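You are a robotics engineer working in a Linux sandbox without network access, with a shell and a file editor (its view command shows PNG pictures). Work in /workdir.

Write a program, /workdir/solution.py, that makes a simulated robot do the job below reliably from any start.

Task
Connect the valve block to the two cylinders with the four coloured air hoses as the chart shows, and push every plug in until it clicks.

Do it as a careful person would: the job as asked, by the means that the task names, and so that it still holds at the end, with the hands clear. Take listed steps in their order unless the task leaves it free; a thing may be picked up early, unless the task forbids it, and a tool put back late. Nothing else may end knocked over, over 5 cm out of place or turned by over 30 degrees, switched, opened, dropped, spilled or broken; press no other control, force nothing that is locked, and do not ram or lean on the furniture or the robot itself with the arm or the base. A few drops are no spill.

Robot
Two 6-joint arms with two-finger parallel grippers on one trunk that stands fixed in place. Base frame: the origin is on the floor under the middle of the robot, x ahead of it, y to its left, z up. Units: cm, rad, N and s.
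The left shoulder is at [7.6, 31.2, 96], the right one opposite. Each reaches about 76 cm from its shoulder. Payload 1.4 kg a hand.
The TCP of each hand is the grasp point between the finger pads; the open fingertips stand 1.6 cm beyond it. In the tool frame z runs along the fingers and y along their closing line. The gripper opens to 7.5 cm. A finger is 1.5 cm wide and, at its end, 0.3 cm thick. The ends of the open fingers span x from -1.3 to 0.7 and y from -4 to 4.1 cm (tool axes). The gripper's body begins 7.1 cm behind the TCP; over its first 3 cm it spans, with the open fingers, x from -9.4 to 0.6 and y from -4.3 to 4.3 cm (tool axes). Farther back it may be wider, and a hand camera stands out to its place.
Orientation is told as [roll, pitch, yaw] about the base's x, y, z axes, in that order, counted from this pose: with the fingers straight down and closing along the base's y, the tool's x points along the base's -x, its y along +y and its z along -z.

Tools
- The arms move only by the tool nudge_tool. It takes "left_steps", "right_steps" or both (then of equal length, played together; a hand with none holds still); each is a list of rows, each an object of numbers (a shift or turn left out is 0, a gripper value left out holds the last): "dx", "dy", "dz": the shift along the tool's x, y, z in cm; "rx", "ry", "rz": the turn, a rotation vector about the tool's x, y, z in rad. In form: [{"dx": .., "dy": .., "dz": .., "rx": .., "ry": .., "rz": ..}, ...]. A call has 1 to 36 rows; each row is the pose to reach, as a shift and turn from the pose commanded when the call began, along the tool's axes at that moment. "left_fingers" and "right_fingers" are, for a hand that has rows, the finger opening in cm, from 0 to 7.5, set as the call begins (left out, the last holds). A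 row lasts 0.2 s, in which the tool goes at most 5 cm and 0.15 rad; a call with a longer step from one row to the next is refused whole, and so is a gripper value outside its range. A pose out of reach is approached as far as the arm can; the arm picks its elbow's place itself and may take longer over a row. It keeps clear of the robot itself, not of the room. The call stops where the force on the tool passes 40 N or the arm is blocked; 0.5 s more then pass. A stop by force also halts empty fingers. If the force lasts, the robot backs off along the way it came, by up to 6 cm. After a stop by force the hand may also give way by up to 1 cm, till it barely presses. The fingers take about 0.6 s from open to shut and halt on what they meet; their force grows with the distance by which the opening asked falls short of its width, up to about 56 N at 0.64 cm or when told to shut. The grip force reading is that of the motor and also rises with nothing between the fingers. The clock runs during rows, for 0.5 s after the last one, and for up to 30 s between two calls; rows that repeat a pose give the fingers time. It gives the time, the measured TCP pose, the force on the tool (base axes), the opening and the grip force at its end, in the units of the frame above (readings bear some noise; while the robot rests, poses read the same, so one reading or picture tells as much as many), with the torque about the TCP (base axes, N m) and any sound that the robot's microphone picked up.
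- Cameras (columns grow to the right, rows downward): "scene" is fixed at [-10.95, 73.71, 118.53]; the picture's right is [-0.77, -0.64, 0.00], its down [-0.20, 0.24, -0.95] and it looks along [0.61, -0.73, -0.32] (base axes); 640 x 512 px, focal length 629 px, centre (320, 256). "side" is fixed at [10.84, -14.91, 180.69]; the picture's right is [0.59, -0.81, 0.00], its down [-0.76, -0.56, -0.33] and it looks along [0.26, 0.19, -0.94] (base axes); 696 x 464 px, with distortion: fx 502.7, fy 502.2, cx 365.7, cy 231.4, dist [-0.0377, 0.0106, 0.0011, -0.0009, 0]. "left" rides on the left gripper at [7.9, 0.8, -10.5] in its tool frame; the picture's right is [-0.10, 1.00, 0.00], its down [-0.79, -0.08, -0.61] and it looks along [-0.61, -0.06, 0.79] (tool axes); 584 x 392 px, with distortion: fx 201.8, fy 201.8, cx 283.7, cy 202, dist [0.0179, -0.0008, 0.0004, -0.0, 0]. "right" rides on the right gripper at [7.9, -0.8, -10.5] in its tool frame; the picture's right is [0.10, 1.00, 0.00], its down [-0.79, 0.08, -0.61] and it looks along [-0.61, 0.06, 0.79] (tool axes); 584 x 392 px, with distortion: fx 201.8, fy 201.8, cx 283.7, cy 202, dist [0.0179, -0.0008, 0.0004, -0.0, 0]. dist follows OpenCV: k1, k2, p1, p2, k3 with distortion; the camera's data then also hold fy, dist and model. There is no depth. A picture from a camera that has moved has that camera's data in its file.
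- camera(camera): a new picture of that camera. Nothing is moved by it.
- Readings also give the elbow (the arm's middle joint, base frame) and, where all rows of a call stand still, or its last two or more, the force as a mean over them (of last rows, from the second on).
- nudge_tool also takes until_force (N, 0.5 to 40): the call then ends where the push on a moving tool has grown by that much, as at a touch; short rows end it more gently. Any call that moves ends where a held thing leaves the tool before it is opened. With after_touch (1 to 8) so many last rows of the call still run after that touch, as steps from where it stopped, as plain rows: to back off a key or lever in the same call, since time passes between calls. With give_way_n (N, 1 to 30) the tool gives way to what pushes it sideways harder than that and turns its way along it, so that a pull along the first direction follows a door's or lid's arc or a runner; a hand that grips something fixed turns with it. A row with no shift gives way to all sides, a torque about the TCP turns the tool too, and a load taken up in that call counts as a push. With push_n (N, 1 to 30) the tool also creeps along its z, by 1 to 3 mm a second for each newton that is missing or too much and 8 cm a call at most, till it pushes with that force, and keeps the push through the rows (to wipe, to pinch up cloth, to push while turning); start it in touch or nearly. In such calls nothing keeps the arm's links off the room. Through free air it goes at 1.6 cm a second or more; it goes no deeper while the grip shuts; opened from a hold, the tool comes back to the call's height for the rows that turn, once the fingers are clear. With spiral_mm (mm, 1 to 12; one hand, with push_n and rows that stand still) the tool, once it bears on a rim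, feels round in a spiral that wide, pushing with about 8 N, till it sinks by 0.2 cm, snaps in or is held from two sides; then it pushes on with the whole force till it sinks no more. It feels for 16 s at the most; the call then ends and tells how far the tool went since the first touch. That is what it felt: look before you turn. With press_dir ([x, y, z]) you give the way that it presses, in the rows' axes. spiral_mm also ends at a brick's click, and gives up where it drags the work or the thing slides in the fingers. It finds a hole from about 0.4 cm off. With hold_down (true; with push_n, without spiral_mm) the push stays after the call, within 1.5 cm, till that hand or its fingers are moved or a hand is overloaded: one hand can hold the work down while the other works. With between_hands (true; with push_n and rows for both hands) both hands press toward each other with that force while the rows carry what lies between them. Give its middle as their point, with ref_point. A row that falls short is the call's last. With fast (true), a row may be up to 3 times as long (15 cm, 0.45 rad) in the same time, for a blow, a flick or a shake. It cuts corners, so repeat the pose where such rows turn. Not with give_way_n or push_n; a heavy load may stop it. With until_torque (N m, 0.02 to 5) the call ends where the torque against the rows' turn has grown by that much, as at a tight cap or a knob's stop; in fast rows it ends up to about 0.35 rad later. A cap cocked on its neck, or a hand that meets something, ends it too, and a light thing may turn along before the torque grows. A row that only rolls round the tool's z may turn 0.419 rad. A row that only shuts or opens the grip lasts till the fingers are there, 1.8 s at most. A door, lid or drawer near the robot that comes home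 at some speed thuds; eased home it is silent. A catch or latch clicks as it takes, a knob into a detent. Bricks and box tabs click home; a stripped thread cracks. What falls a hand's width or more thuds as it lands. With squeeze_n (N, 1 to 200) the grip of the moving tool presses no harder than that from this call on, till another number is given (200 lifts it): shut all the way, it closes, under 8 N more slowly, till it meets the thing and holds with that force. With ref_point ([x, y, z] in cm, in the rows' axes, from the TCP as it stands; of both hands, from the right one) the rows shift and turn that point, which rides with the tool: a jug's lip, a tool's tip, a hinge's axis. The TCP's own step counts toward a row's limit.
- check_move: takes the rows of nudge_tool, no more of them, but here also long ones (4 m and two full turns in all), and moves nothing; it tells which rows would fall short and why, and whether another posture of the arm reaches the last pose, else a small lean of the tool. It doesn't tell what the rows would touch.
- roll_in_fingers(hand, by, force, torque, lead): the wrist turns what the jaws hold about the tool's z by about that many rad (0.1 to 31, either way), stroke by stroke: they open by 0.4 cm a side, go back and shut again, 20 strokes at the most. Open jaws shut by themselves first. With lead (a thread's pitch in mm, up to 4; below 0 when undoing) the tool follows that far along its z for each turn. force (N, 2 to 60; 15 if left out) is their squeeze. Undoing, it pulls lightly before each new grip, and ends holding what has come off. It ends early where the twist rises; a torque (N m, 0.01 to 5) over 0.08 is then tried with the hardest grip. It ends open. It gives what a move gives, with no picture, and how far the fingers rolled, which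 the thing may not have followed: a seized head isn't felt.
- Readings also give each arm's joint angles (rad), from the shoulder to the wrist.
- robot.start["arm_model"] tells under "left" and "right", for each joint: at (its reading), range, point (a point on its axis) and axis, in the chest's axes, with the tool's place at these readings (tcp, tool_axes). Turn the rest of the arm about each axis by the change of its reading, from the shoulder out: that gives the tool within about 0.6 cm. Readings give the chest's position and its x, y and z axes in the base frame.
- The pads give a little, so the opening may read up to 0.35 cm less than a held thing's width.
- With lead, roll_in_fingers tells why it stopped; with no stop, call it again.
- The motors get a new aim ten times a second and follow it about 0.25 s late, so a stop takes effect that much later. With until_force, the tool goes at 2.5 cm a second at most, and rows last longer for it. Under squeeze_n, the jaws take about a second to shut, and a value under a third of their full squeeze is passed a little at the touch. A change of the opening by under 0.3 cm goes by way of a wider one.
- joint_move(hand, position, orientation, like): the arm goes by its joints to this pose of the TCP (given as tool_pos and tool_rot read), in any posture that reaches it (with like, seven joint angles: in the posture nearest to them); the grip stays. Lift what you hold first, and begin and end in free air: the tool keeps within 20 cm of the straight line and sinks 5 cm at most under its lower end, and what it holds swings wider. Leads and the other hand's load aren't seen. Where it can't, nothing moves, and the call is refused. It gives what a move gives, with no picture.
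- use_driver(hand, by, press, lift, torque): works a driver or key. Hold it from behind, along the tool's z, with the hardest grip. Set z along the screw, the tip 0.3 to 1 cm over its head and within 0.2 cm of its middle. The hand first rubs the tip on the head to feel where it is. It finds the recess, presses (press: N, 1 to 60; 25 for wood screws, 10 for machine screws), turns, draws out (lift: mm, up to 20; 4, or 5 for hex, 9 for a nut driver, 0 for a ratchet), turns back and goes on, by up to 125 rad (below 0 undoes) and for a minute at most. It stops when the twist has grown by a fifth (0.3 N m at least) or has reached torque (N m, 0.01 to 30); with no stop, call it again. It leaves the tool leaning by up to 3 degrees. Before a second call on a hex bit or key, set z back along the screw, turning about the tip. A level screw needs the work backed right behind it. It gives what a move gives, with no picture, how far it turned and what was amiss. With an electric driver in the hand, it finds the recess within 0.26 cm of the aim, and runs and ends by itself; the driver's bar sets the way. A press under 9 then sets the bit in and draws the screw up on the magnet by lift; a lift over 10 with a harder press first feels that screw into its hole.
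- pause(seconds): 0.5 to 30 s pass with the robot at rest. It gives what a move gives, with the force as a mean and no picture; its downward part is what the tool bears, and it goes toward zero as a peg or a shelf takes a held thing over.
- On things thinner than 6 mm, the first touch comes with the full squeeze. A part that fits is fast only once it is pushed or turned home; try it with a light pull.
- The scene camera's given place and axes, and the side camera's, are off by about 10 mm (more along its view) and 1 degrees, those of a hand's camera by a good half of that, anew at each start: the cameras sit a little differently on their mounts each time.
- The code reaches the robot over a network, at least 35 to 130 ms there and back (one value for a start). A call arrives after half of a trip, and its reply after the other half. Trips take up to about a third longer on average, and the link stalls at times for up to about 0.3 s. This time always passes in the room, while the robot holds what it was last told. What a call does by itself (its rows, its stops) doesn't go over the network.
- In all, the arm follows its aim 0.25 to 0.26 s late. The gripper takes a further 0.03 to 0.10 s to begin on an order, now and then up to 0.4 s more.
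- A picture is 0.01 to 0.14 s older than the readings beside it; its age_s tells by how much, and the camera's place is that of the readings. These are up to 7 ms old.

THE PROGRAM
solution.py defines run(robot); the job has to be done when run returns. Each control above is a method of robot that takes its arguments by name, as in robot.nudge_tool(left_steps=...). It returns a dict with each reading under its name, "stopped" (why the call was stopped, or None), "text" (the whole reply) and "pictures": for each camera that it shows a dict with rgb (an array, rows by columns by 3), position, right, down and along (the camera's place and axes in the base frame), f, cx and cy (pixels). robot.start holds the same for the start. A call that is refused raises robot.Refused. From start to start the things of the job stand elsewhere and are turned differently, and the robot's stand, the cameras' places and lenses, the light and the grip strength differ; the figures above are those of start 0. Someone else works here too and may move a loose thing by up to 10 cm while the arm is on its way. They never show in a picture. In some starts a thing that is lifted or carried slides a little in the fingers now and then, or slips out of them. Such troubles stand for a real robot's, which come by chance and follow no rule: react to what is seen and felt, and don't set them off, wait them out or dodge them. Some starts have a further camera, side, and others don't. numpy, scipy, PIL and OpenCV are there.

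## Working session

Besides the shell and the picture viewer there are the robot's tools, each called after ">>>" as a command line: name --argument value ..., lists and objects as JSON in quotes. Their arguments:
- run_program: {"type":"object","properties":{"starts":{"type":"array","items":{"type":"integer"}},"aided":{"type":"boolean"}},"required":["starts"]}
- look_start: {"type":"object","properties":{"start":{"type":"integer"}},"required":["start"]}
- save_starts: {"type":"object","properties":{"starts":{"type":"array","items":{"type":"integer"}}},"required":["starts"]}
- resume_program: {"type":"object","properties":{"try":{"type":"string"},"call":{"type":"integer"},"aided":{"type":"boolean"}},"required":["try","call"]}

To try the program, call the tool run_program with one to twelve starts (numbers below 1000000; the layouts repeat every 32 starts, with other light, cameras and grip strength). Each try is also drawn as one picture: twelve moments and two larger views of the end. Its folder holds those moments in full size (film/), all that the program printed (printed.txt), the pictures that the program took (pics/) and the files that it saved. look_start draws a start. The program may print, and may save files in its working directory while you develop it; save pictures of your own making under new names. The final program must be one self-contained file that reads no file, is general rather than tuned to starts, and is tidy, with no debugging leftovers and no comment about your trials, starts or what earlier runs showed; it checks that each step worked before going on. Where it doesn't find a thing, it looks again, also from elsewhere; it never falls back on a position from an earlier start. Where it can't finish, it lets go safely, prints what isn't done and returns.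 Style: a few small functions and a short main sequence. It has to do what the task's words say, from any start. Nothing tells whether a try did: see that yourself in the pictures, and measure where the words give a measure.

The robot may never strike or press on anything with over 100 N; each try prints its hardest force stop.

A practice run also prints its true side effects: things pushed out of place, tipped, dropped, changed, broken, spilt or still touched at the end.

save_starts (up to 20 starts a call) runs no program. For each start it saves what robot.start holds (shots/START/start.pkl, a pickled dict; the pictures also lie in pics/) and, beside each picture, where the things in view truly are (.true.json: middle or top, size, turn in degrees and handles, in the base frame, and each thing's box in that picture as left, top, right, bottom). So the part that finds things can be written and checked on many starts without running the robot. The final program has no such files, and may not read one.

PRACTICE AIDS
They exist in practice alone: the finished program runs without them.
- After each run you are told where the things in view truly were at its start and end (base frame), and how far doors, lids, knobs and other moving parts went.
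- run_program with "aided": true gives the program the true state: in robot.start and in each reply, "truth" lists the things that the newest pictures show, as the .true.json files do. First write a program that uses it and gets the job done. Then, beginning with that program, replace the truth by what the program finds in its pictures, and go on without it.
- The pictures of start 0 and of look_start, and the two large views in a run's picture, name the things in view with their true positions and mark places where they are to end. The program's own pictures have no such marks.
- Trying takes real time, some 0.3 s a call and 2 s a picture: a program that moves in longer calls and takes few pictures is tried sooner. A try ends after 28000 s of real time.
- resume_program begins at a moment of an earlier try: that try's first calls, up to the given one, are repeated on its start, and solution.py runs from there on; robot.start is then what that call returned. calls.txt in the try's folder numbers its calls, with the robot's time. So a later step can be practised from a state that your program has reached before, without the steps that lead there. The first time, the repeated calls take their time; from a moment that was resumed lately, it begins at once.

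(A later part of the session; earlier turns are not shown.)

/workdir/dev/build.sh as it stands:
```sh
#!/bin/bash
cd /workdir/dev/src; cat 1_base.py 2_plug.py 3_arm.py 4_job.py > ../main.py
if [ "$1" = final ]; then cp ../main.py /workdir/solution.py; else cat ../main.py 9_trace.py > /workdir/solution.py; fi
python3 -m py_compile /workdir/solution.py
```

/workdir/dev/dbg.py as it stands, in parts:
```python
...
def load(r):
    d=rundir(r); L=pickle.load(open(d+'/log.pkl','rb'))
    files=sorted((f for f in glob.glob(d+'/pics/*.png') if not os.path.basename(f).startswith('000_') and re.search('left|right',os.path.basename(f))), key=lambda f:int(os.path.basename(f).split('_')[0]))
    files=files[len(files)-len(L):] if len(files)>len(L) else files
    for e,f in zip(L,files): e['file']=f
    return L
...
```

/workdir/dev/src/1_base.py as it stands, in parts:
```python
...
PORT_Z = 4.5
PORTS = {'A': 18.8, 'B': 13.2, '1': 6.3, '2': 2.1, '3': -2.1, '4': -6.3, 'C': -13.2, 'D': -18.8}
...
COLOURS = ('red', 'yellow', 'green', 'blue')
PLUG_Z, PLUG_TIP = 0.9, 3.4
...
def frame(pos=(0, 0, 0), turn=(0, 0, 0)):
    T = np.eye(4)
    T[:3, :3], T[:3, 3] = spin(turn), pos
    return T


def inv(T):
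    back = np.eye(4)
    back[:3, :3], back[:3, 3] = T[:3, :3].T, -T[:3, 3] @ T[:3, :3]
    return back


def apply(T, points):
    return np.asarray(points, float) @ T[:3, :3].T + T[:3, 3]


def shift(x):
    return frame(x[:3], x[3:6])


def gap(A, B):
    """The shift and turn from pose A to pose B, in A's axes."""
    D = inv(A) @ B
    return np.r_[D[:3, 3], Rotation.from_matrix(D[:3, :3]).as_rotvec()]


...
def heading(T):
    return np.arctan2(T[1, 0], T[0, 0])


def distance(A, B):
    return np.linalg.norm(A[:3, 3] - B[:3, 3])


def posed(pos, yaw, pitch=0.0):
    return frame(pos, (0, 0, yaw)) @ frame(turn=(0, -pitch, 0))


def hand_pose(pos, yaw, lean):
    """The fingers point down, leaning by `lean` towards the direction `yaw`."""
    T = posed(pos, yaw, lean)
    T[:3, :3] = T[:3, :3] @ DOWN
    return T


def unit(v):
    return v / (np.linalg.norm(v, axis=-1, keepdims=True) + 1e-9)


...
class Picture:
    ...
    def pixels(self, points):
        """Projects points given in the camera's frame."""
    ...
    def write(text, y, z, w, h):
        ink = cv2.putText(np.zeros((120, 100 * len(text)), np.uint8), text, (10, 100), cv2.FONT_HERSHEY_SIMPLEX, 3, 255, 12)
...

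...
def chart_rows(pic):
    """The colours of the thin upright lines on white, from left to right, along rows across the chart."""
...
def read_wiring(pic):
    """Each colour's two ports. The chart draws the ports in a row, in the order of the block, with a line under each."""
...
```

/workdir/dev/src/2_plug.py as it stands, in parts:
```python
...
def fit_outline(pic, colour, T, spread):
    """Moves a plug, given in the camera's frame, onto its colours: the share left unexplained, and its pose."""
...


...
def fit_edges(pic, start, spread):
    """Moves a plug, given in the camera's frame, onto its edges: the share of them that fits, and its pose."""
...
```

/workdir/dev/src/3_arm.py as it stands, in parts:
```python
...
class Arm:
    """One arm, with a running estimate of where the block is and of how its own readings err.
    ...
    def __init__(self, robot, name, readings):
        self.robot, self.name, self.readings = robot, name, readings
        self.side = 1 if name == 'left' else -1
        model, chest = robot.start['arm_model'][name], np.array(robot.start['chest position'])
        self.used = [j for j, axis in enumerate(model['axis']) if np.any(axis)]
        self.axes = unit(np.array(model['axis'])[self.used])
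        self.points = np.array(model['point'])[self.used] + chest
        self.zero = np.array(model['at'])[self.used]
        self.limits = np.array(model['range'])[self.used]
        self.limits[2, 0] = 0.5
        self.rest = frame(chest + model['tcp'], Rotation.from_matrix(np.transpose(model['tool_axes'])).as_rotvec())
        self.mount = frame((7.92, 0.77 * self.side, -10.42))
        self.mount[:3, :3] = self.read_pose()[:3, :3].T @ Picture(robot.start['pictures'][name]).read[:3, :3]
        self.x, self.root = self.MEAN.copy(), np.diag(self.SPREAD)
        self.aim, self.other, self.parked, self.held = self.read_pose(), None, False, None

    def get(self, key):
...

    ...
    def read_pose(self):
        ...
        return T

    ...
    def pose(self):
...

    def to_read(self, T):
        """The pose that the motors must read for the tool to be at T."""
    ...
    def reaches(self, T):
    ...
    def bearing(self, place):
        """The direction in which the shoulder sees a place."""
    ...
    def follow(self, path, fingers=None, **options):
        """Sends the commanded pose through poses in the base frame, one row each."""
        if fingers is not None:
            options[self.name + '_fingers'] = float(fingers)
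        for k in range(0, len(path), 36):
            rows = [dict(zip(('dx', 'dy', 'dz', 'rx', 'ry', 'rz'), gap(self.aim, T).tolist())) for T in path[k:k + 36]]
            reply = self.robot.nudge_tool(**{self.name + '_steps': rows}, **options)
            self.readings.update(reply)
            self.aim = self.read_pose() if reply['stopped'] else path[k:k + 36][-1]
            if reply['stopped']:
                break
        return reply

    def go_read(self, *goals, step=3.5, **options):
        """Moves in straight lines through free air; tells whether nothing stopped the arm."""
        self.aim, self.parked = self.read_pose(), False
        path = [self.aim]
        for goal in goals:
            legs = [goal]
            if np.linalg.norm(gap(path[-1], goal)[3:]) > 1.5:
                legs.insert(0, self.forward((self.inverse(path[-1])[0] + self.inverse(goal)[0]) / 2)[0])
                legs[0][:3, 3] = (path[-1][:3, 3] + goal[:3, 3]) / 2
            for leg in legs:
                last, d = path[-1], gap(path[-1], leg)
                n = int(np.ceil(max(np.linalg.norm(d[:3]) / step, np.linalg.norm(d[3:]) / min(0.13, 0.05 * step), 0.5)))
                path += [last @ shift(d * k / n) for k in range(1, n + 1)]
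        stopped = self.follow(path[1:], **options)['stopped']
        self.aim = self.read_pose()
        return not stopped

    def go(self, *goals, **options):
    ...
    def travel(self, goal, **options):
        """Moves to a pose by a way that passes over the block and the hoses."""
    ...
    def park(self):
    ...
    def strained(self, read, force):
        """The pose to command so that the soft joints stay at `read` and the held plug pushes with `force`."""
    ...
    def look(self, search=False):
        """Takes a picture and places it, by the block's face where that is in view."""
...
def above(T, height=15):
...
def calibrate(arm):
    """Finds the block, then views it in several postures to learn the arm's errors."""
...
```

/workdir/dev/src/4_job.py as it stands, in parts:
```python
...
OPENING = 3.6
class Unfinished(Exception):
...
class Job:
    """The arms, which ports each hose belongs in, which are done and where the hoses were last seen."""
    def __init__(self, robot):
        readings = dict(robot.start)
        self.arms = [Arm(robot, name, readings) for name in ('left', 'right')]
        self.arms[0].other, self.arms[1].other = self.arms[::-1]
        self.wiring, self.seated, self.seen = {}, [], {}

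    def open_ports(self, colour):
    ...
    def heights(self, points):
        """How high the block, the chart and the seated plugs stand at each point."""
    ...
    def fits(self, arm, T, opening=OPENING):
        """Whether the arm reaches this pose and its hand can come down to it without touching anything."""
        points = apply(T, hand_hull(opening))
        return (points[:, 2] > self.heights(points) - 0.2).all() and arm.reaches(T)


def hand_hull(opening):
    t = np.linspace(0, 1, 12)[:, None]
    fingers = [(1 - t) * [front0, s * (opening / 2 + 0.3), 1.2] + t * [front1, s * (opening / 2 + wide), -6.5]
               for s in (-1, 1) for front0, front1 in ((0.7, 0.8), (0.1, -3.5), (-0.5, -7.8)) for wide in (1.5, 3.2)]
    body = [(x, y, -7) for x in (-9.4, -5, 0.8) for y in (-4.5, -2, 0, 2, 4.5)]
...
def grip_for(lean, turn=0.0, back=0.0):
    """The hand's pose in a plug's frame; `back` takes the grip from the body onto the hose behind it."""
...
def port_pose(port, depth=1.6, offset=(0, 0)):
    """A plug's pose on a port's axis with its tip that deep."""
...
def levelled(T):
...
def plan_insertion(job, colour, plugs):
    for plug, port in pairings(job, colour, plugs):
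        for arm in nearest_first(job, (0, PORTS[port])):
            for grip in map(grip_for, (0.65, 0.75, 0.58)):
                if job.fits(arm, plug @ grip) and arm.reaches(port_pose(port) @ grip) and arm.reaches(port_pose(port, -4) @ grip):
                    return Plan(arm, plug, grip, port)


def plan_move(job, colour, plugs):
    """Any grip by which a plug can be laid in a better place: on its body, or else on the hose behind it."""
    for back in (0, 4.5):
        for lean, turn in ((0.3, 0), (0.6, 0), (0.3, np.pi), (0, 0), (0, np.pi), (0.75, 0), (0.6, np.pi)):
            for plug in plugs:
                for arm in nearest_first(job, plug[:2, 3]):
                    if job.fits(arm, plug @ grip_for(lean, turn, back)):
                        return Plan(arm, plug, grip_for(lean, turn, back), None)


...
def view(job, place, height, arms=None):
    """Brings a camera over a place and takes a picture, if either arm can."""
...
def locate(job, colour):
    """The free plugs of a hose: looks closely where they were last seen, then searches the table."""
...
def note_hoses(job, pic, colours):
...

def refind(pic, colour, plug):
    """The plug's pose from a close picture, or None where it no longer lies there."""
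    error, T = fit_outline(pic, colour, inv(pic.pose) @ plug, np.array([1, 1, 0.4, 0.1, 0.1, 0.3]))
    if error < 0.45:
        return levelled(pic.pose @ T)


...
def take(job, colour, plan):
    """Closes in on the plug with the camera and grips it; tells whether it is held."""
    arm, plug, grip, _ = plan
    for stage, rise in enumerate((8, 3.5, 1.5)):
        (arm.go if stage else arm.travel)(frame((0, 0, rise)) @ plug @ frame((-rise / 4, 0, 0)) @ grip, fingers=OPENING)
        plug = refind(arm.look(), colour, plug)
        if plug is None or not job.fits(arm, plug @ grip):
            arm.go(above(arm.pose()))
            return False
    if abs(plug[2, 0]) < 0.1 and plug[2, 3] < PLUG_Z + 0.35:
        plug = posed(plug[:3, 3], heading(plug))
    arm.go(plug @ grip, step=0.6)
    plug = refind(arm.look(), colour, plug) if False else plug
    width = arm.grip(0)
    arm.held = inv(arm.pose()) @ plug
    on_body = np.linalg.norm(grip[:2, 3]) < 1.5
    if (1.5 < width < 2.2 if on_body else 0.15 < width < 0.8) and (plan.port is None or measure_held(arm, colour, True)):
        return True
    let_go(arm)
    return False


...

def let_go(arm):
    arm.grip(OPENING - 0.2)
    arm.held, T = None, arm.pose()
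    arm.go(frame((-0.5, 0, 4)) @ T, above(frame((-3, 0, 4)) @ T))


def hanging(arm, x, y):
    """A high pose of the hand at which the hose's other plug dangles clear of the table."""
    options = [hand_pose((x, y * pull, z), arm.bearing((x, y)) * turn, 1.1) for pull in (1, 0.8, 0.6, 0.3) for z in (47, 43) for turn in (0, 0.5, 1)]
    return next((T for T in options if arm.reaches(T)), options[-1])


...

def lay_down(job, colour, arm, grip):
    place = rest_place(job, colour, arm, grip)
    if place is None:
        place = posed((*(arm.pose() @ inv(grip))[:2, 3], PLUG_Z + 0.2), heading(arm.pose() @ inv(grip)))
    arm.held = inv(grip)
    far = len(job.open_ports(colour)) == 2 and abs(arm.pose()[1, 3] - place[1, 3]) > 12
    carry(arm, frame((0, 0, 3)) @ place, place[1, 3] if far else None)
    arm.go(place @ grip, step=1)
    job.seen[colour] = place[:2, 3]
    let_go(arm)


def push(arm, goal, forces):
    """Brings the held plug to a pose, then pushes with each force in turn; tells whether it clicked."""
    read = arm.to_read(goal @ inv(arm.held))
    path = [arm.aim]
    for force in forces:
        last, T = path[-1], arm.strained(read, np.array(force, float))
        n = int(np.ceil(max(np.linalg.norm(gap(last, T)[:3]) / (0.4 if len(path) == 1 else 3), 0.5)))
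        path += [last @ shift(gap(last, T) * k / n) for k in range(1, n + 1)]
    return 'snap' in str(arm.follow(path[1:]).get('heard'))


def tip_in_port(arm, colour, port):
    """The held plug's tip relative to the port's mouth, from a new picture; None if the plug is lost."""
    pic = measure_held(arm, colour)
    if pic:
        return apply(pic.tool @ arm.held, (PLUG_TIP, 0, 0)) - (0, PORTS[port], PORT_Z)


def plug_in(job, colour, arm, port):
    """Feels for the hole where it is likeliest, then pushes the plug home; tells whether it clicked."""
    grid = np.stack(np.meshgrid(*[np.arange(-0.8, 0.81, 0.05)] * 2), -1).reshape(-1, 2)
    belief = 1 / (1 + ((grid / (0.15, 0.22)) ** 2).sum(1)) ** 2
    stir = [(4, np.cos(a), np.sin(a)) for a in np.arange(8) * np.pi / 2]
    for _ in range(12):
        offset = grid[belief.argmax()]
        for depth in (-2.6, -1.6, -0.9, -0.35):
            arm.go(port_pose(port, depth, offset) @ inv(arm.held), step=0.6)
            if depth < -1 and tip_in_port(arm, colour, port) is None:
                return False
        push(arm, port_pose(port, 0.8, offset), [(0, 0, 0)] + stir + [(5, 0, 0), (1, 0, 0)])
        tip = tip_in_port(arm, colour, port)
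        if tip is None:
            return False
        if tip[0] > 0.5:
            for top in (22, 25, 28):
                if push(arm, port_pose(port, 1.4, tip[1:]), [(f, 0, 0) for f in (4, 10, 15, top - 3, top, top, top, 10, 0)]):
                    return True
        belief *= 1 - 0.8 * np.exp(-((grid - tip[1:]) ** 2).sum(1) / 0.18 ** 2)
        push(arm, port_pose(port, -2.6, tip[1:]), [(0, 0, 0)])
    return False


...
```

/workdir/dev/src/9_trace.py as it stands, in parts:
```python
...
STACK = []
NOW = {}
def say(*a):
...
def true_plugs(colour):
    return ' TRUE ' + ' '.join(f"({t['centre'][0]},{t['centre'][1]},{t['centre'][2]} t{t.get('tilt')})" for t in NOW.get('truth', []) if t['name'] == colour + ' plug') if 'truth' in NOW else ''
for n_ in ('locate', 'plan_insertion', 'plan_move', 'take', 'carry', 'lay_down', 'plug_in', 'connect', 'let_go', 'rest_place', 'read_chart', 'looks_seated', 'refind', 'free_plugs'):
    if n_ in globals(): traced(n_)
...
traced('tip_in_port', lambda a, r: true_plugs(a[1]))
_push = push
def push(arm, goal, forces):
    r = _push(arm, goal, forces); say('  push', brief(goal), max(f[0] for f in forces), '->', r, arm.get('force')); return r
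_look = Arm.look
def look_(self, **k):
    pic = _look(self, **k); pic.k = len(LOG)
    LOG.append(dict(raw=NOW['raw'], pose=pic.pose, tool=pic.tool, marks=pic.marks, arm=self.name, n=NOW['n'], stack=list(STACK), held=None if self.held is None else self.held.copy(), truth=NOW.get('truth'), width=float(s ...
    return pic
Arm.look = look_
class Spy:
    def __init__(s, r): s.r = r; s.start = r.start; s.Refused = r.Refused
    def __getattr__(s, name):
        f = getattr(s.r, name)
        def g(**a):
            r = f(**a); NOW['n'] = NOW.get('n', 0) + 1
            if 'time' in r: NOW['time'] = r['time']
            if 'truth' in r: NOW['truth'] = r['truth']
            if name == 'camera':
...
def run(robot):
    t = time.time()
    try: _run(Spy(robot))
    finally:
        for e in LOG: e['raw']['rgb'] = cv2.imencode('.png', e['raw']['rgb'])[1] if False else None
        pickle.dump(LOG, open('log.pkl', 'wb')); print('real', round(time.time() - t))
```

View /workdir/dev/out/a.png

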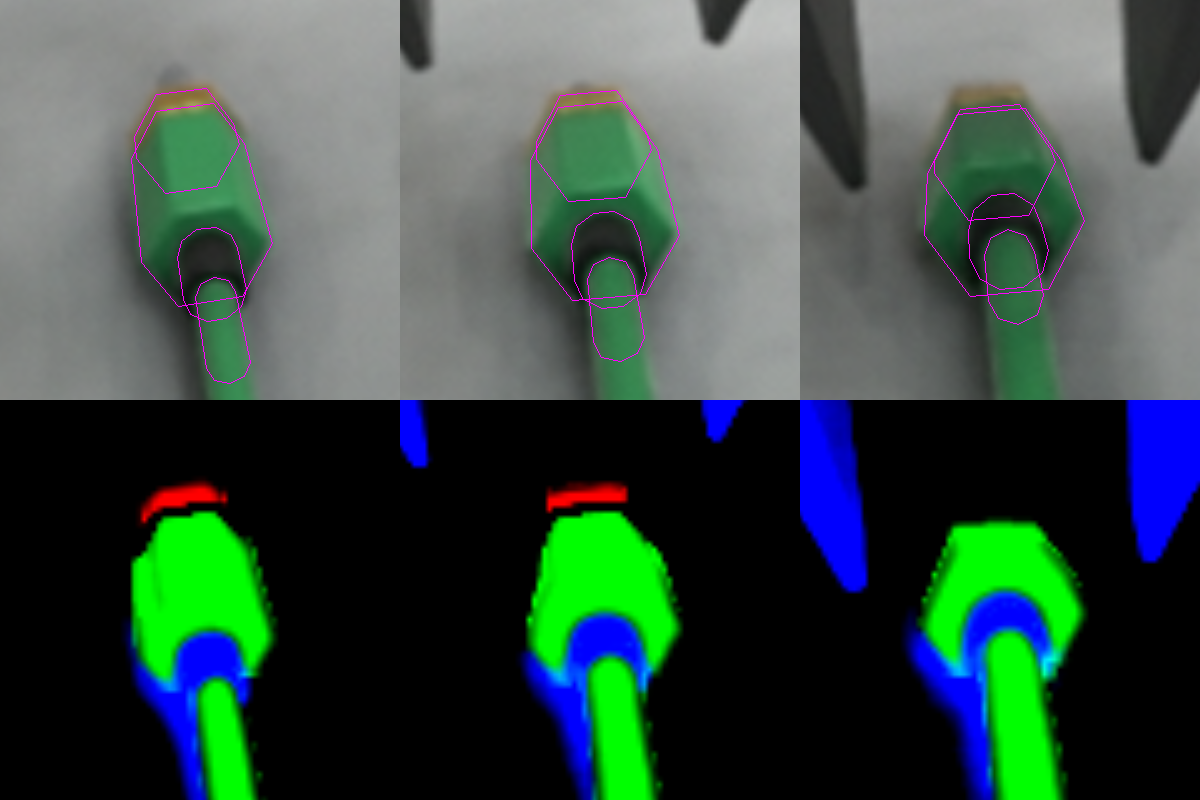

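```bash
cd /workdir/dev; python3 - <<'E'
s=open('src/3_arm.py').read()
s=s.replace('''            self.readings.update(reply)
''','''            self.readings.update(reply)
            self.clicked |= 'snap' in str(reply.get('heard'))
''')
s=s.replace("self.aim, self.other, self.parked, self.held = self.read_pose(), None, False, None","self.aim, self.other, self.held = self.read_pose(), None, None\n        self.parked = self.clicked = False")
s=s.replace('''                break
        return reply
''','''                return False
        return True
''')
s=s.replace('''"""Sends the commanded pose through poses in the base frame, one row each."""''','''"""Sends the commanded pose through poses in the base frame, one row each; tells whether nothing stopped it."""''')
s=s.replace('''        stopped = self.follow(path[1:], **options)['stopped']
        self.aim = self.read_pose()
        return not stopped''','''        done = self.follow(path[1:], **options)
        self.aim = self.read_pose()
        return done''')
open('src/3_arm.py','w').write(s)

s=open('src/4_job.py').read()
def sub(a,b,new):
    global s
    i=s.index(a); k=s.index(b) if b else len(s)
    s=s[:i]+new+s[k:]
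s=s.replace("self.wiring, self.seated, self.seen = {}, [], {}","self.wiring, self.seated, self.seen, self.failed = {}, [], {}, []")
s=s.replace('''        points = apply(T, hand_hull(opening))
        return (points[:, 2] > self.heights(points) - 0.2).all() and arm.reaches(T)
''','''        points = apply(T, hand_hull(opening))
        return (points[:, 2] > self.heights(points) - 0.2).all() and arm.reaches(T)

    def can_take(self, arm, plug, grip):
        """Whether the hand fits there, and has not just failed there."""
        T = above(plug, PLUG_Z) @ grip
        return not any(np.linalg.norm(gap(T, tried) * [1, 1, 1, 4, 4, 4]) < 1.2 for tried in self.failed) and self.fits(arm, T)
''')
s=s.replace("if job.fits(arm, plug @ grip) and arm.reaches(port_pose(port) @ grip)","if job.can_take(arm, plug, grip) and arm.reaches(port_pose(port) @ grip)")
s=s.replace("if job.fits(arm, plug @ grip_for(lean, turn, back)):","if job.can_take(arm, plug, grip_for(lean, turn, back)):")
s=s.replace("for back in (0, 4.5):","for back in (0, 4.5, 7):")
sub('def refind(','def let_go(','''def refind(pic, colour, plug, turning):
    """The plug's pose from a close picture, or None where it no longer lies there."""
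    error, T = fit_outline(pic, colour, inv(pic.pose) @ plug, np.r_[1, 1, 0.4, turning * np.array([0.1, 0.1, 0.3])])
    if error < 0.45:
        return levelled(pic.pose @ T)


# ---------------------------------------------------------------- handling

def close_in(job, colour, plan):
    """Lowers the open hand towards the plug, keeping it in view; gives its pose unless it is gone."""
    arm, plug, grip, _ = plan
    for rise, turning in ((8, 1), (4, 1), (1.5, 0)):
        (arm.travel if rise == 8 else arm.go)(frame((0, 0, rise)) @ plug @ frame((-rise / 4, 0, 0)) @ grip, fingers=OPENING)
        plug = refind(arm.look(), colour, plug, turning)
        if plug is None or not job.fits(arm, frame((0, 0, 0.2)) @ above(plug, PLUG_Z) @ grip):
            return None
        if rise == 4 and abs(plug[2, 0]) < 0.08:
            plug = posed(plug[:3, 3], heading(plug))
    return plug


def take(job, colour, plan):
    """Grips the plug as planned; tells whether it is held."""
    arm, grip = plan.arm, plan.grip
    plug = close_in(job, colour, plan)
    if plug is not None and arm.go(plug @ grip, step=0.6):
        width = arm.grip(0)
        arm.held = inv(arm.pose()) @ plug
        on_body = np.linalg.norm(grip[:2, 3]) < 1.5
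        if (1.5 < width < 2.2 if on_body else 0.15 < width < 0.8) and (plan.port is None or measure_held(arm, colour, True)):
            return True
    job.failed.append(above(plan.plug, PLUG_Z) @ grip)
    let_go(arm)
    return False


def measure_held(arm, colour, fresh=False):
    """Updates the held plug's pose in the hand from a new picture; gives that picture unless the plug is gone."""
    pic, eye = arm.look(), arm.eye()
    if arm.get('grip_width') < 1.4:
        return None
    if fresh:
        ahead = unit(arm.held[:3, 0] * [1, 0, 1])
        arm.held[:3, :3], arm.held[1, 3] = np.c_[ahead, (0, 1, 0), np.cross(ahead, (0, 1, 0))], 0
    fixed, start = np.array([0.7, 0.15, 0.5, 0.1, 0.008, 0.008]), inv(eye) @ arm.held
    score, T = fit_edges(pic, start, fixed)
    if fresh or score < 0.33 or np.linalg.norm(pic.pixels(T[:3, 3]) - pic.pixels(start[:3, 3])) > 2:
        _, start = fit_outline(pic, colour, start, np.array([0.7, 0.15, 0.5, 0.1, 0.002 if fresh else 0.15, 0.002]))
        score, T = max([(score, T)] + [fit_edges(pic, start @ frame(turn=(roll, 0, 0)), fixed) for roll in (0, np.pi / 6)], key=lambda fit: fit[0])
    arm.held, arm.score = eye @ T, score
    return pic if score > 0.27 else None


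''')
sub('def hanging(','def lay_down(','''def aloft(arm, x, y, z, lean):
    """A pose of the hand above a place, turned or drawn in as far as the arm's reach demands."""
    options = [hand_pose((x, y + pull * np.sign(30 * arm.side - y), z), arm.bearing((x, y)) * turn, lean)
               for pull in (0, 3, 6, 9, 12) for turn in (0, 0.3, 0.6, 1)]
    return next((T for T in options if arm.reaches(T)), options[-1])


def carry(arm, goal, landing=None):
    """Brings the held plug to a pose in front of the block. With `landing`, the whole hose is lifted
    over the others, so that its other plug comes down at that y."""
    here, there = arm.pose(), goal @ inv(arm.held)
    x, y = here[:2, 3]
    if landing is None:
        return arm.go(above(here, 7), above(frame((min(0, -8 - x), 0, 0)) @ here, 10), above(there, 10), there, step=2.5)
    arm.go(above(here, 8), aloft(arm, min(x, 8), y, 30, 1.2), aloft(arm, min(x, 6), y, 51, 1.75), aloft(arm, -5, y, 51, 1.75))
    arm.go(*[aloft(arm, -5, landing, 51, 1.75)] * 6, step=2.5)
    arm.go(aloft(arm, -5, landing, 35, 1.5), step=2.5)
    return arm.go(aloft(arm, -7, (landing + goal[1, 3]) / 2, 20, 1.0), there, step=2.5)


''')
sub('def push(','def tip_in_port(','''def push(arm, *strokes):
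    """Moves the held plug through poses, pressing with a force at each that the soft joints would otherwise not give."""
    path, offset = [arm.aim], arm.to_read(strokes[0][0] @ inv(arm.held)) @ arm.held @ inv(strokes[0][0])
    for k, (goal, force) in enumerate(strokes):
        last, T = path[-1], arm.strained(offset @ goal @ inv(arm.held), np.array(force, float))
        n = int(np.ceil(max(np.linalg.norm(gap(last, T)[:3]) / (3 if k else 0.35), 0.5)))
        path += [last @ shift(gap(last, T) * i / n) for i in range(1, n + 1)]
    arm.follow(path[1:])


''')
sub('def plug_in(',None,'''def line_up(arm, colour, port, offset):
    """Creeps up to the port's mouth in steps that all lead forward, so that the joints' friction stays the same."""
    for depth in (-2.8, -2.0, -1.3, -0.8, -0.45):
        arm.go(port_pose(port, depth, offset) @ inv(arm.held), step=0.6)
        if depth in (-2.8, -1.3) and tip_in_port(arm, colour, port) is None:
            return False
    return True


def press_home(arm, colour, port, tip):
    """Pushes ever harder, for as long as the plug is in the hole and has not clicked."""
    for top in (22, 26, 29):
        push(arm, *[(port_pose(port, 1.2, tip[1:]), (f, 0, 0)) for f in (4, 10, 15, top - 3, top, top, top, 10, 1)])
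        if arm.clicked:
            return True
        tip = tip_in_port(arm, colour, port)
        if tip is None or tip[0] < 0.45:
            break
    return False


def plug_in(colour, arm, port):
    """Feels for the hole, then pushes the plug home; tells whether it clicked.

    A tip that meets the rim slides downwards as the wrist gives way, so it is aimed above the hole.
    """
    arm.clicked = False
    for dy, dz in ((0, 0.3), (0, 0.5), (0.2, 0.3), (-0.2, 0.3), (0, 0.8), (0, 0), (0.35, 0.5), (-0.35, 0.5)):
        if not line_up(arm, colour, port, (dy, dz)):
            return False
        stir = [(port_pose(port, 0.4, (dy, 0)), (4, 1.5 * np.sin(a), 1.5 * np.cos(a))) for a in np.arange(10) * 2 * np.pi / 5]
        push(arm, (port_pose(port, 1.0, (dy, dz)), (0, 0, 0)), *stir, *[(port_pose(port, 0.8, (dy, 0)), (f, 0, 0)) for f in (5, 5, 1)])
        tip = tip_in_port(arm, colour, port)
        if tip is None:
            return False
        if (tip[0] > 0.45 or np.linalg.norm(tip[1:]) < 0.3) and press_home(arm, colour, port, tip):
            return True
        push(arm, (port_pose(port, -3.6, tip[1:]), (0, 0, 0)))
    return False


def connect(job, colour):
    """Works on one hose until both its plugs are seated."""
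    job.failed = []
    for _ in range(10):
        ports = job.open_ports(colour)
        plugs = locate(job, colour) if ports else []
        plan = plan_insertion(job, colour, plugs) or plan_move(job, colour, plugs)
        if plan is None:
            return
        if not take(job, colour, plan):
            continue
        arm, port = plan.arm, plan.port
        if port is not None:
            landing = PORTS[port] + 6 * np.sign(sum(PORTS[p] - PORTS[port] for p in ports)) if len(ports) == 2 else None
            carry(arm, port_pose(port, -4.5, (0, 1)), landing)
            job.seen[colour] = np.array([-7, landing or PORTS[port]])
            if plug_in(colour, arm, port):
                job.seated.append(port)
                let_go(arm)
                continue
        lay_down(job, colour, arm, plan.grip)


def read_chart(job, arm):
    for x, y, z in ((3, 0, 24), (0, 8, 26), (5, -6, 22), (-4, 0, 28), (6, 12, 24)):
        arm.travel(aloft(arm, x, y * arm.side, z, 1.1), fingers=7.5)
        wiring = read_wiring(arm.look())
        if wiring:
            return wiring
    raise Unfinished('the chart could not be read')


def looks_seated(pic, colour, port):
    error, T = fit_outline(pic, colour, inv(pic.pose) @ port_pose(port), np.array([0.5, 0.01, 0.01, 0.3, 0.002, 0.002]))
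    return error < 0.5 and distance(pic.pose @ T, port_pose(port)) < 0.8


def inspect(job):
    """Takes the ports whose plugs are no longer seen in them off the list of seated ones."""
    doubtful = [(colour, port) for colour, ports in job.wiring.items() for port in ports if port in job.seated]
    for y in (10, -10, 0, 18, -18):
        if any(abs(PORTS[port] - y) < 12 for _, port in doubtful):
            pic = view(job, (0, y), 18)
            doubtful = [(colour, port) for colour, port in doubtful if not (pic and looks_seated(pic, colour, port))]
    for _, port in doubtful:
        job.seated.remove(port)


def survey(job):
    for arm in job.arms:
        calibrate(arm)
        job.wiring = job.wiring or read_chart(job, arm)
        note_hoses(job, view(job, (0, 32 * arm.side), 20, [arm]), [colour for colour in COLOURS if colour not in job.seen])


def withdraw(job):
    for arm in job.arms:
        if arm.held is not None:
            let_go(arm)
        arm.park()


def run(robot):
    job = Job(robot)
    try:
        survey(job)
        for _ in range(3):
            for colour in sorted(COLOURS, key=lambda colour: -np.ptp([PORTS[port] for port in job.wiring[colour]])):
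                connect(job, colour)
            inspect(job)
            if len(job.seated) == len(PORTS):
                break
    except (Unfinished, robot.Refused) as reason:
        print('Stopped:', reason)
    withdraw(job)
    missing = [port for port in PORTS if port not in job.seated]
    print('Not connected: port ' + ', '.join(missing) if missing else 'All eight plugs clicked home.')
''')
open('src/4_job.py','w').write(s)

s=open('src/9_trace.py').read()
a=s.index('_push = push'); b=s.index('_look = Arm.look')
s=s[:a]+'''_push = push
def push(arm, *strokes):
    before = apply(arm.pose() @ arm.held, (PLUG_TIP, 0, 0)) - apply(strokes[0][0], (PLUG_TIP, 0, 0)) * [0, 1, 0] - (0, 0, PORT_Z)
    _push(arm, *strokes); say('  push from', before, 'F', max(f[0] for _, f in strokes), '->', arm.clicked, arm.get('force'))
_go = Arm.go
def go_(self, *goals, **k):
    r = _go(self, *goals, **k)
    if STACK[-1:] == ['carry'] and SNAP and goals[-1][2, 3] > 8:
        self.robot.camera(camera='scene'); T = self.pose()
        say('   snap', np.round(T[:3, 3] + (self.x[0], self.x[1], 74), 1), f'yaw {np.degrees(np.arctan2(T[1,2],T[0,2])):.0f}', true_plugs(NOW['colour']))
    return r
Arm.go = go_
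SNAP = True
_take = take
def take(job, colour, plan):
    NOW['colour'] = colour; return _take(job, colour, plan)
'''+s[b:]
s=s.replace("'refind', 'free_plugs')","'refind', 'free_plugs', 'inspect')")
s=s.replace("print('real', round(time.time() - t))","print('real', round(time.time() - t), 'cpu', round(time.process_time()))")
open('src/9_trace.py','w').write(s)
E
./build.sh; python3 - <<'E'
from dbg import *
import time
L=load(19)
for k in range(0,16):
    p=pic(L[k]); t=time.time(); print(k, Counter(r for r in chart_rows(p) if len(r)>=5).most_common(2), round(time.time()-t,2))
E
```

```text
0 [(('blue', 'red', 'red', 'yellow', 'blue'), 18), (('blue', 'red', 'red', 'red', 'yellow', 'blue'), 6)] 0.38
1 [] 0.38
2 [(('blue', 'red', 'red', 'yellow', 'blue'), 2), (('red', 'red', 'red', 'yellow', 'blue'), 2)] 0.37
3 [(('red', 'red', 'yellow', 'blue', 'green'), 12), (('red', 'red', 'red', 'yellow', 'blue'), 5)] 0.37
4 [] 0.38
5 [] 0.38
6 [(('red', 'red', 'yellow', 'yellow', 'blue', 'blue'), 1)] 0.36
7 [(('green', 'green', 'green', 'green', 'yellow'), 1), (('yellow', 'blue', 'blue', 'blue', 'green'), 1)] 0.36
8 [(('red', 'yellow', 'blue', 'green', 'yellow'), 18), (('red', 'yellow', 'blue', 'green', 'green', 'yellow'), 13)] 0.35
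9 [(('blue', 'blue', 'yellow', 'yellow', 'yellow'), 13)] 0.37
10 [(('yellow', 'blue', 'green', 'green', 'yellow'), 8), (('blue', 'yellow', 'blue', 'green', 'green', 'yellow'), 4)] 0.36
11 [(('red', 'yellow', 'blue', 'green', 'green'), 20), (('red', 'yellow', 'yellow', 'blue', 'blue'), 12)] 0.36
12 [(('blue', 'red', 'red', 'yellow', 'blue', 'green'), 9), (('blue', 'red', 'red', 'yellow', 'blue'), 7)] 0.36
13 [(('blue', 'red', 'red', 'yellow', 'yellow'), 3), (('blue', 'red', 'red', 'red', 'yellow', 'yellow'), 2)] 0.36
14 [(('blue', 'yellow', 'blue', 'green', 'yellow'), 1), (('yellow', 'yellow', 'yellow', 'green', 'green', 'green', 'green', 'green'), 1)] 0.34
15 [(('blue', 'red', 'red', 'yellow', 'blue'), 15), (('red', 'red', 'red', 'yellow', 'blue'), 5)] 0.36
```

>>> run_program --starts '[10,1]' --aided true

```text
start 10: the program ran to its end; ended at 402 s after 262 calls; force stops 0; side effects: none; picture: runs/020_start10/film.png
truly, at the start (base frame, cm): red air hose middle [42.2, -37.1, 74.4]; red plug middle [54.2, -39.8, 74.9], turned -27.0 degrees; red plug middle [51.3, -45.3, 74.9], turned -27.0 degrees; yellow air hose middle [31.7, 22.8, 74.4]; yellow plug middle [43.2, 27.1, 74.9], turned 8.0 degrees; yellow plug middle [43.9, 20.9, 74.9], turned 7.0 degrees; blue air hose middle [42.3, -27.4, 74.4]; blue plug middle [54.5, -27.7, 74.9], turned -17.0 degrees; blue plug middle [52.9, -33.7, 74.9], turned -14.0 degrees; green air hose middle [38.5, 42.1, 74.4]; green plug middle [50.2, 38.5, 74.9], turned -32.0 degrees; green plug middle [47.0, 33.2, 74.9], turned -30.0 degrees
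truly, at the end (base frame, cm): red air hose middle [35.2, 7.7, 76.6]; red plug middle [46.9, 11.2, 78.5], turned 59.0 degrees; red plug middle [46.9, 4.3, 78.5], turned -29.0 degrees; yellow air hose middle [36.3, -10.3, 76.4]; yellow plug middle [46.9, 0.1, 78.5], turned 66.0 degrees; yellow plug middle [46.9, -20.8, 78.5], turned 79.0 degrees; blue air hose middle [36.3, 6.3, 76.7]; blue plug middle [46.9, 16.8, 78.5], turned -88.0 degrees; blue plug middle [46.9, -4.1, 78.5], turned -69.0 degrees; green air hose middle [35.2, -11.7, 76.5]; green plug middle [46.9, -8.3, 78.5], turned 77.0 degrees; green plug middle [46.9, -15.2, 78.5], turned 39.0 degrees
All eight plugs clicked home.
real 609 cpu 29

start 1: the program ran to its end; ended at 572 s after 404 calls; force stops 0; side effects: none; picture: runs/020_start1/film.png
truly, at the start (base frame, cm): red air hose middle [43.2, -38.6, 74.4]; red plug middle [55.3, -40.3, 74.9], turned -22.0 degrees; red plug middle [53.0, -46.0, 74.9], turned -22.0 degrees; yellow air hose middle [36.2, 22.4, 74.4]; yellow plug middle [45.4, 30.6, 74.9], turned 27.0 degrees; yellow plug middle [48.2, 25.0, 74.9], turned 30.0 degrees; blue air hose middle [34.2, -27.9, 74.4]; blue plug middle [44.6, -21.3, 74.9], turned 17.0 degrees; blue plug middle [46.4, -27.2, 74.9], turned 20.0 degrees; green air hose middle [49.0, 42.6, 74.4]; green plug middle [61.1, 40.4, 74.9], turned -25.0 degrees; green plug middle [58.4, 34.8, 74.9], turned -24.0 degrees
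truly, at the end (base frame, cm): red air hose middle [35.2, 7.8, 76.7]; red plug middle [46.9, 11.2, 78.5], turned -136.0 degrees; red plug middle [46.9, 4.3, 78.5], turned 8.0 degrees; yellow air hose middle [36.3, -10.3, 76.3]; yellow plug middle [46.9, 0.1, 78.5], turned -19.0 degrees; yellow plug middle [46.8, -20.7, 78.5], turned 81.0 degrees; blue air hose middle [36.2, 6.4, 76.7]; blue plug middle [46.9, 16.8, 78.5], turned -64.0 degrees; blue plug middle [46.9, -4.1, 78.5], turned 43.0 degrees; green air hose middle [35.2, -11.7, 76.5]; green plug middle [46.9, -8.3, 78.5], turned -78.0 degrees; green plug middle [46.9, -15.2, 78.5], turned -19.0 degrees
All eight plugs clicked home.
real 839 cpu 40
```

```bash
cd /workdir; mkdir -p dev/keep; cp dev/main.py dev/keep/v1.py
cat > dev/tr.sh <<'E'
#!/bin/bash
# short trace
grep -v "refind\|free_plugs\|measure_held\|let_go\|looks_seated.*True\|plan_insertion\|plan_move\|None snap\| carry \|rest_place" /workdir/runs/$1*/trace.txt -h | sed 's/ turn False//; s/left/L/; s/right/R/; s/tip_in_port/tip/' | cut -c1-${2:-150}
E
chmod +x dev/tr.sh; dev/tr.sh 020_start10 | grep -v "tip.*\[-[12]\."; echo; dev/tr.sh 020_start1/ | grep -v "tip.*\[-[12]\."
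```

```text
 15    20 calibrate L -> None [46.69 -1.85  0.    0.18] [-1.14  0.72  2.23  1.04  4.33] [-0.17  0.62  0.45]
 17    23 read_chart  L -> {'red': ['1', 'B'], 'yellow': ['2', 'D'], 'green': ['4', 'C'], 'blue': ['3', 'A']} 
 34    48 calibrate R -> None [47.88 -2.96 -0.01 -0.12] [-1.15  0.91 -0.36  2.07 -2.71] [-0.08  0.2   0.95]
 39    56  locate  yellow -> [<-4.7 22.8 0.79 y7 p0> <-5.3 29.0 0.71 y6 p0>] 
 48    64  take  yellow Plan(L <-5.3 29.0 0.71 y6 p0> lean 0.65 back 0.5 2) -> True 
 50    69    snap [ 41.6  27.3 123.9] yaw -0  TRUE (44.1,27.2,124.9 t151) (38.8,23.5,85.4 t15)
 52    74    snap [ 42.   -5.8 125.6] yaw 0  TRUE (44.2,-5.8,126.6 t154) (41.4,-8.0,86.6 t12)
 54    76    snap [ 41.7  -6.  109.4] yaw -0  TRUE (44.0,-6.2,110.2 t140) (38.7,-11.0,76.4 t32)
 63    89   push from [-0.59  0.11  0.24] F 5 -> False [-3.2  2.9 -0.4]
 64    89   tip L yellow 2 -> [ 0.79 -0.06 -0.09]  TRUE (45.9,0.1,78.5 t90) (40.1,-13.3,74.9 t90)
 65    95   push from [ 0.89  0.05 -0.09] F 22 -> True [ 2.2 -1.9 -0.2]
 65    95  plug_in yellow L 2 -> True 
 69   100  locate  yellow -> [<-8.1 -11.1 0.81 y-39 p-0>] 
 79   114  take  yellow Plan(R <-8.1 -11.1 0.81 y-39 p-0> lean 0.65 back 0.5 D) -> True 
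 82   119   tip R yellow D -> [-3.41 -0.05  0.14]  TRUE (46.9,0.1,78.5 t90) (42.1,-20.8,78.5 t90)
 88   128   push from [-0.43  0.    0.4 ] F 5 -> False [-1.2  0.1  1.4]
 89   128   tip R yellow D -> [0.82 0.04 0.02]  TRUE (46.9,0.1,78.5 t90) (46.2,-20.8,78.5 t91)
 90   134   push from [0.78 0.03 0.02] F 22 -> True [-0.5 -0.2  1.1]
 90   134  plug_in yellow R D -> True 
 92   136 connect  yellow -> None 
 94   138  locate  blue -> [<6.1 -25.4 0.47 y-17 p1> <4.4 -31.4 0.56 y-16 p0>] 
103   147  take  blue Plan(R <4.4 -31.4 0.56 y-16 p0> lean 0.65 back 0.5 3) -> True 
105   152    snap [ 43.  -34.2 124.8] yaw -0  TRUE (32.0,-31.4,86.7 t18) (44.1,-33.5,125.2 t151)
107   157    snap [ 42.7   1.  124.6] yaw 0  TRUE (36.6,7.5,86.0 t18) (43.7,2.0,125.1 t152)
109   159    snap [ 42.8   1.3 109.5] yaw -0  TRUE (40.4,8.2,76.3 t37) (43.8,2.4,109.7 t139)
118   173   push from [-0.39 -0.04  0.35] F 5 -> False [ 1.7  1.4 -2. ]
119   173   tip R blue 3 -> [ 0.86  0.01 -0.06]  TRUE (41.2,7.9,74.9 t90) (45.8,-4.1,78.5 t90)
120   178   push from [ 0.85  0.02 -0.02] F 22 -> True [-2.6 -1.9 -1.8]
120   178  plug_in blue R 3 -> True 
124   183  locate  blue -> [<-7.0 9.9 0.74 y34 p-1>] 
134   197  take  blue Plan(L <-7.0 9.9 0.74 y34 p-1> lean 0.65 back 0.5 A) -> True 
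137   202   tip L blue A -> [-3.19  0.11 -0.04]  TRUE (42.2,16.9,78.5 t90) (46.9,-4.1,78.5 t91)
143   212   push from [-0.59 -0.05  0.18] F 5 -> False [-4.4  0.2  3.6]
144   212   tip L blue A -> [0.56 0.02 0.13]  TRUE (46.3,16.8,78.5 t90) (46.9,-4.1,78.5 t91)
145   218   push from [0.67 0.1  0.11] F 22 -> True [-4.  -0.1  5.9]
145   218  plug_in blue L A -> True 
147   221 connect  blue -> None 
150   226  locate  red -> [<5.9 -37.3 0.57 y-29 p1> <3.0 -42.9 0.56 y-28 p1>] 
159   235  take  red Plan(R <3.0 -42.9 0.56 y-28 p1> lean 0.65 back 0.5 1) -> True 
161   239    snap [ 43.3 -45.9 124.4] yaw -0  TRUE (32.8,-42.8,86.0 t18) (44.6,-45.4,124.7 t151)
163   246    snap [ 42.3   9.3 124.9] yaw 0  TRUE (38.6,14.9,85.6 t16) (43.5,10.3,125.2 t153)
165   248    snap [ 42.8   9.5 109.6] yaw -0  TRUE (35.0,11.8,78.3 t25) (44.0,10.5,109.5 t139)
174   261   push from [-0.35 -0.02  0.26] F 5 -> False [ 1.3  1.5 -0.1]
175   261   tip R red 1 -> [ 1.22  0.05 -0.08]  TRUE (44.4,11.0,74.9 t90) (46.1,4.3,78.5 t90)
176   266   push from [ 1.22 -0.01 -0.07] F 22 -> True [ 2.1  1.  -1.2]
176   266  plug_in red R 1 -> True 
181   277  locate  red -> [<-3.6 13.3 0.71 y10 p-0>] 
190   286  take  red Plan(L <-3.6 13.3 0.71 y10 p-0> lean 0.65 back 0.5 B) -> True 
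193   290   tip L red B -> [-3.07  0.09  0.04]  TRUE (42.1,11.3,78.6 t91) (46.9,4.3,78.5 t91)
199   299   push from [-0.43 -0.    0.34] F 5 -> False [-0.5 -0.9 -0.4]
200   299   tip L red B -> [ 0.6  -0.05 -0.11]  TRUE (45.8,11.2,78.5 t91) (46.9,4.3,78.5 t91)
201   304   push from [ 0.68  0.09 -0.09] F 22 -> True [ 2.2 -0.7 -4.3]
201   304  plug_in red L B -> True 
203   307 connect  red -> None 
205   310  locate  green -> [<1.7 41.0 0.75 y-33 p1> <-1.5 35.6 0.60 y-33 p1>] 
214   319  take  green Plan(L <1.7 41.0 0.75 y-33 p1> lean 0.65 back 0.5 4) -> True 
216   323    snap [ 41.9  38.6 124.4] yaw 0  TRUE (44.1,38.8,124.8 t152) (33.4,37.8,85.4 t14)
218   330    snap [ 41.6 -14.1 125.3] yaw -0  TRUE (43.5,-14.2,125.8 t154) (38.3,-19.5,86.3 t17)
220   332    snap [ 41.3 -14.5 109.4] yaw 0  TRUE (43.2,-14.7,109.7 t139) (35.0,-16.2,78.5 t25)
229   345   push from [-0.57 -0.04  0.12] F 5 -> False [-4.4  4.4  0.2]
230   345   tip L green 4 -> [ 0.4  -0.28  0.03]  TRUE (45.3,-8.5,78.6 t89) (42.9,-16.7,74.9 t89)
231   350   push from [0.5  0.09 0.05] F 22 -> True [ 3.3 -2.7 -1.9]
231   350  plug_in green L 4 -> True 
236   361  locate  green -> [<-4.8 -15.1 0.64 y-21 p0>] 
245   369  take  green Plan(R <-4.8 -15.1 0.64 y-21 p0> lean 0.75 back 0.5 C) -> True 
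248   374   tip R green C -> [-3.01  0.    0.15]  TRUE (46.9,-8.3,78.5 t90) (42.1,-15.2,78.7 t90)
254   383   push from [-0.49  0.18  0.29] F 5 -> False [ 0.8  0.  -0.7]
255   383   tip R green C -> [0.76 0.05 0.03]  TRUE (46.9,-8.3,78.5 t90) (46.2,-15.2,78.5 t90)
256   389   push from [ 0.76 -0.06  0.03] F 22 -> True [ 3.5  1.3 -1.5]
256   389  plug_in green R C -> True 
258   392 connect  green -> None 
261   398 inspect  -> None 
grep: /workdir/runs/020_start1/*/trace.txt: No such file or directory
```

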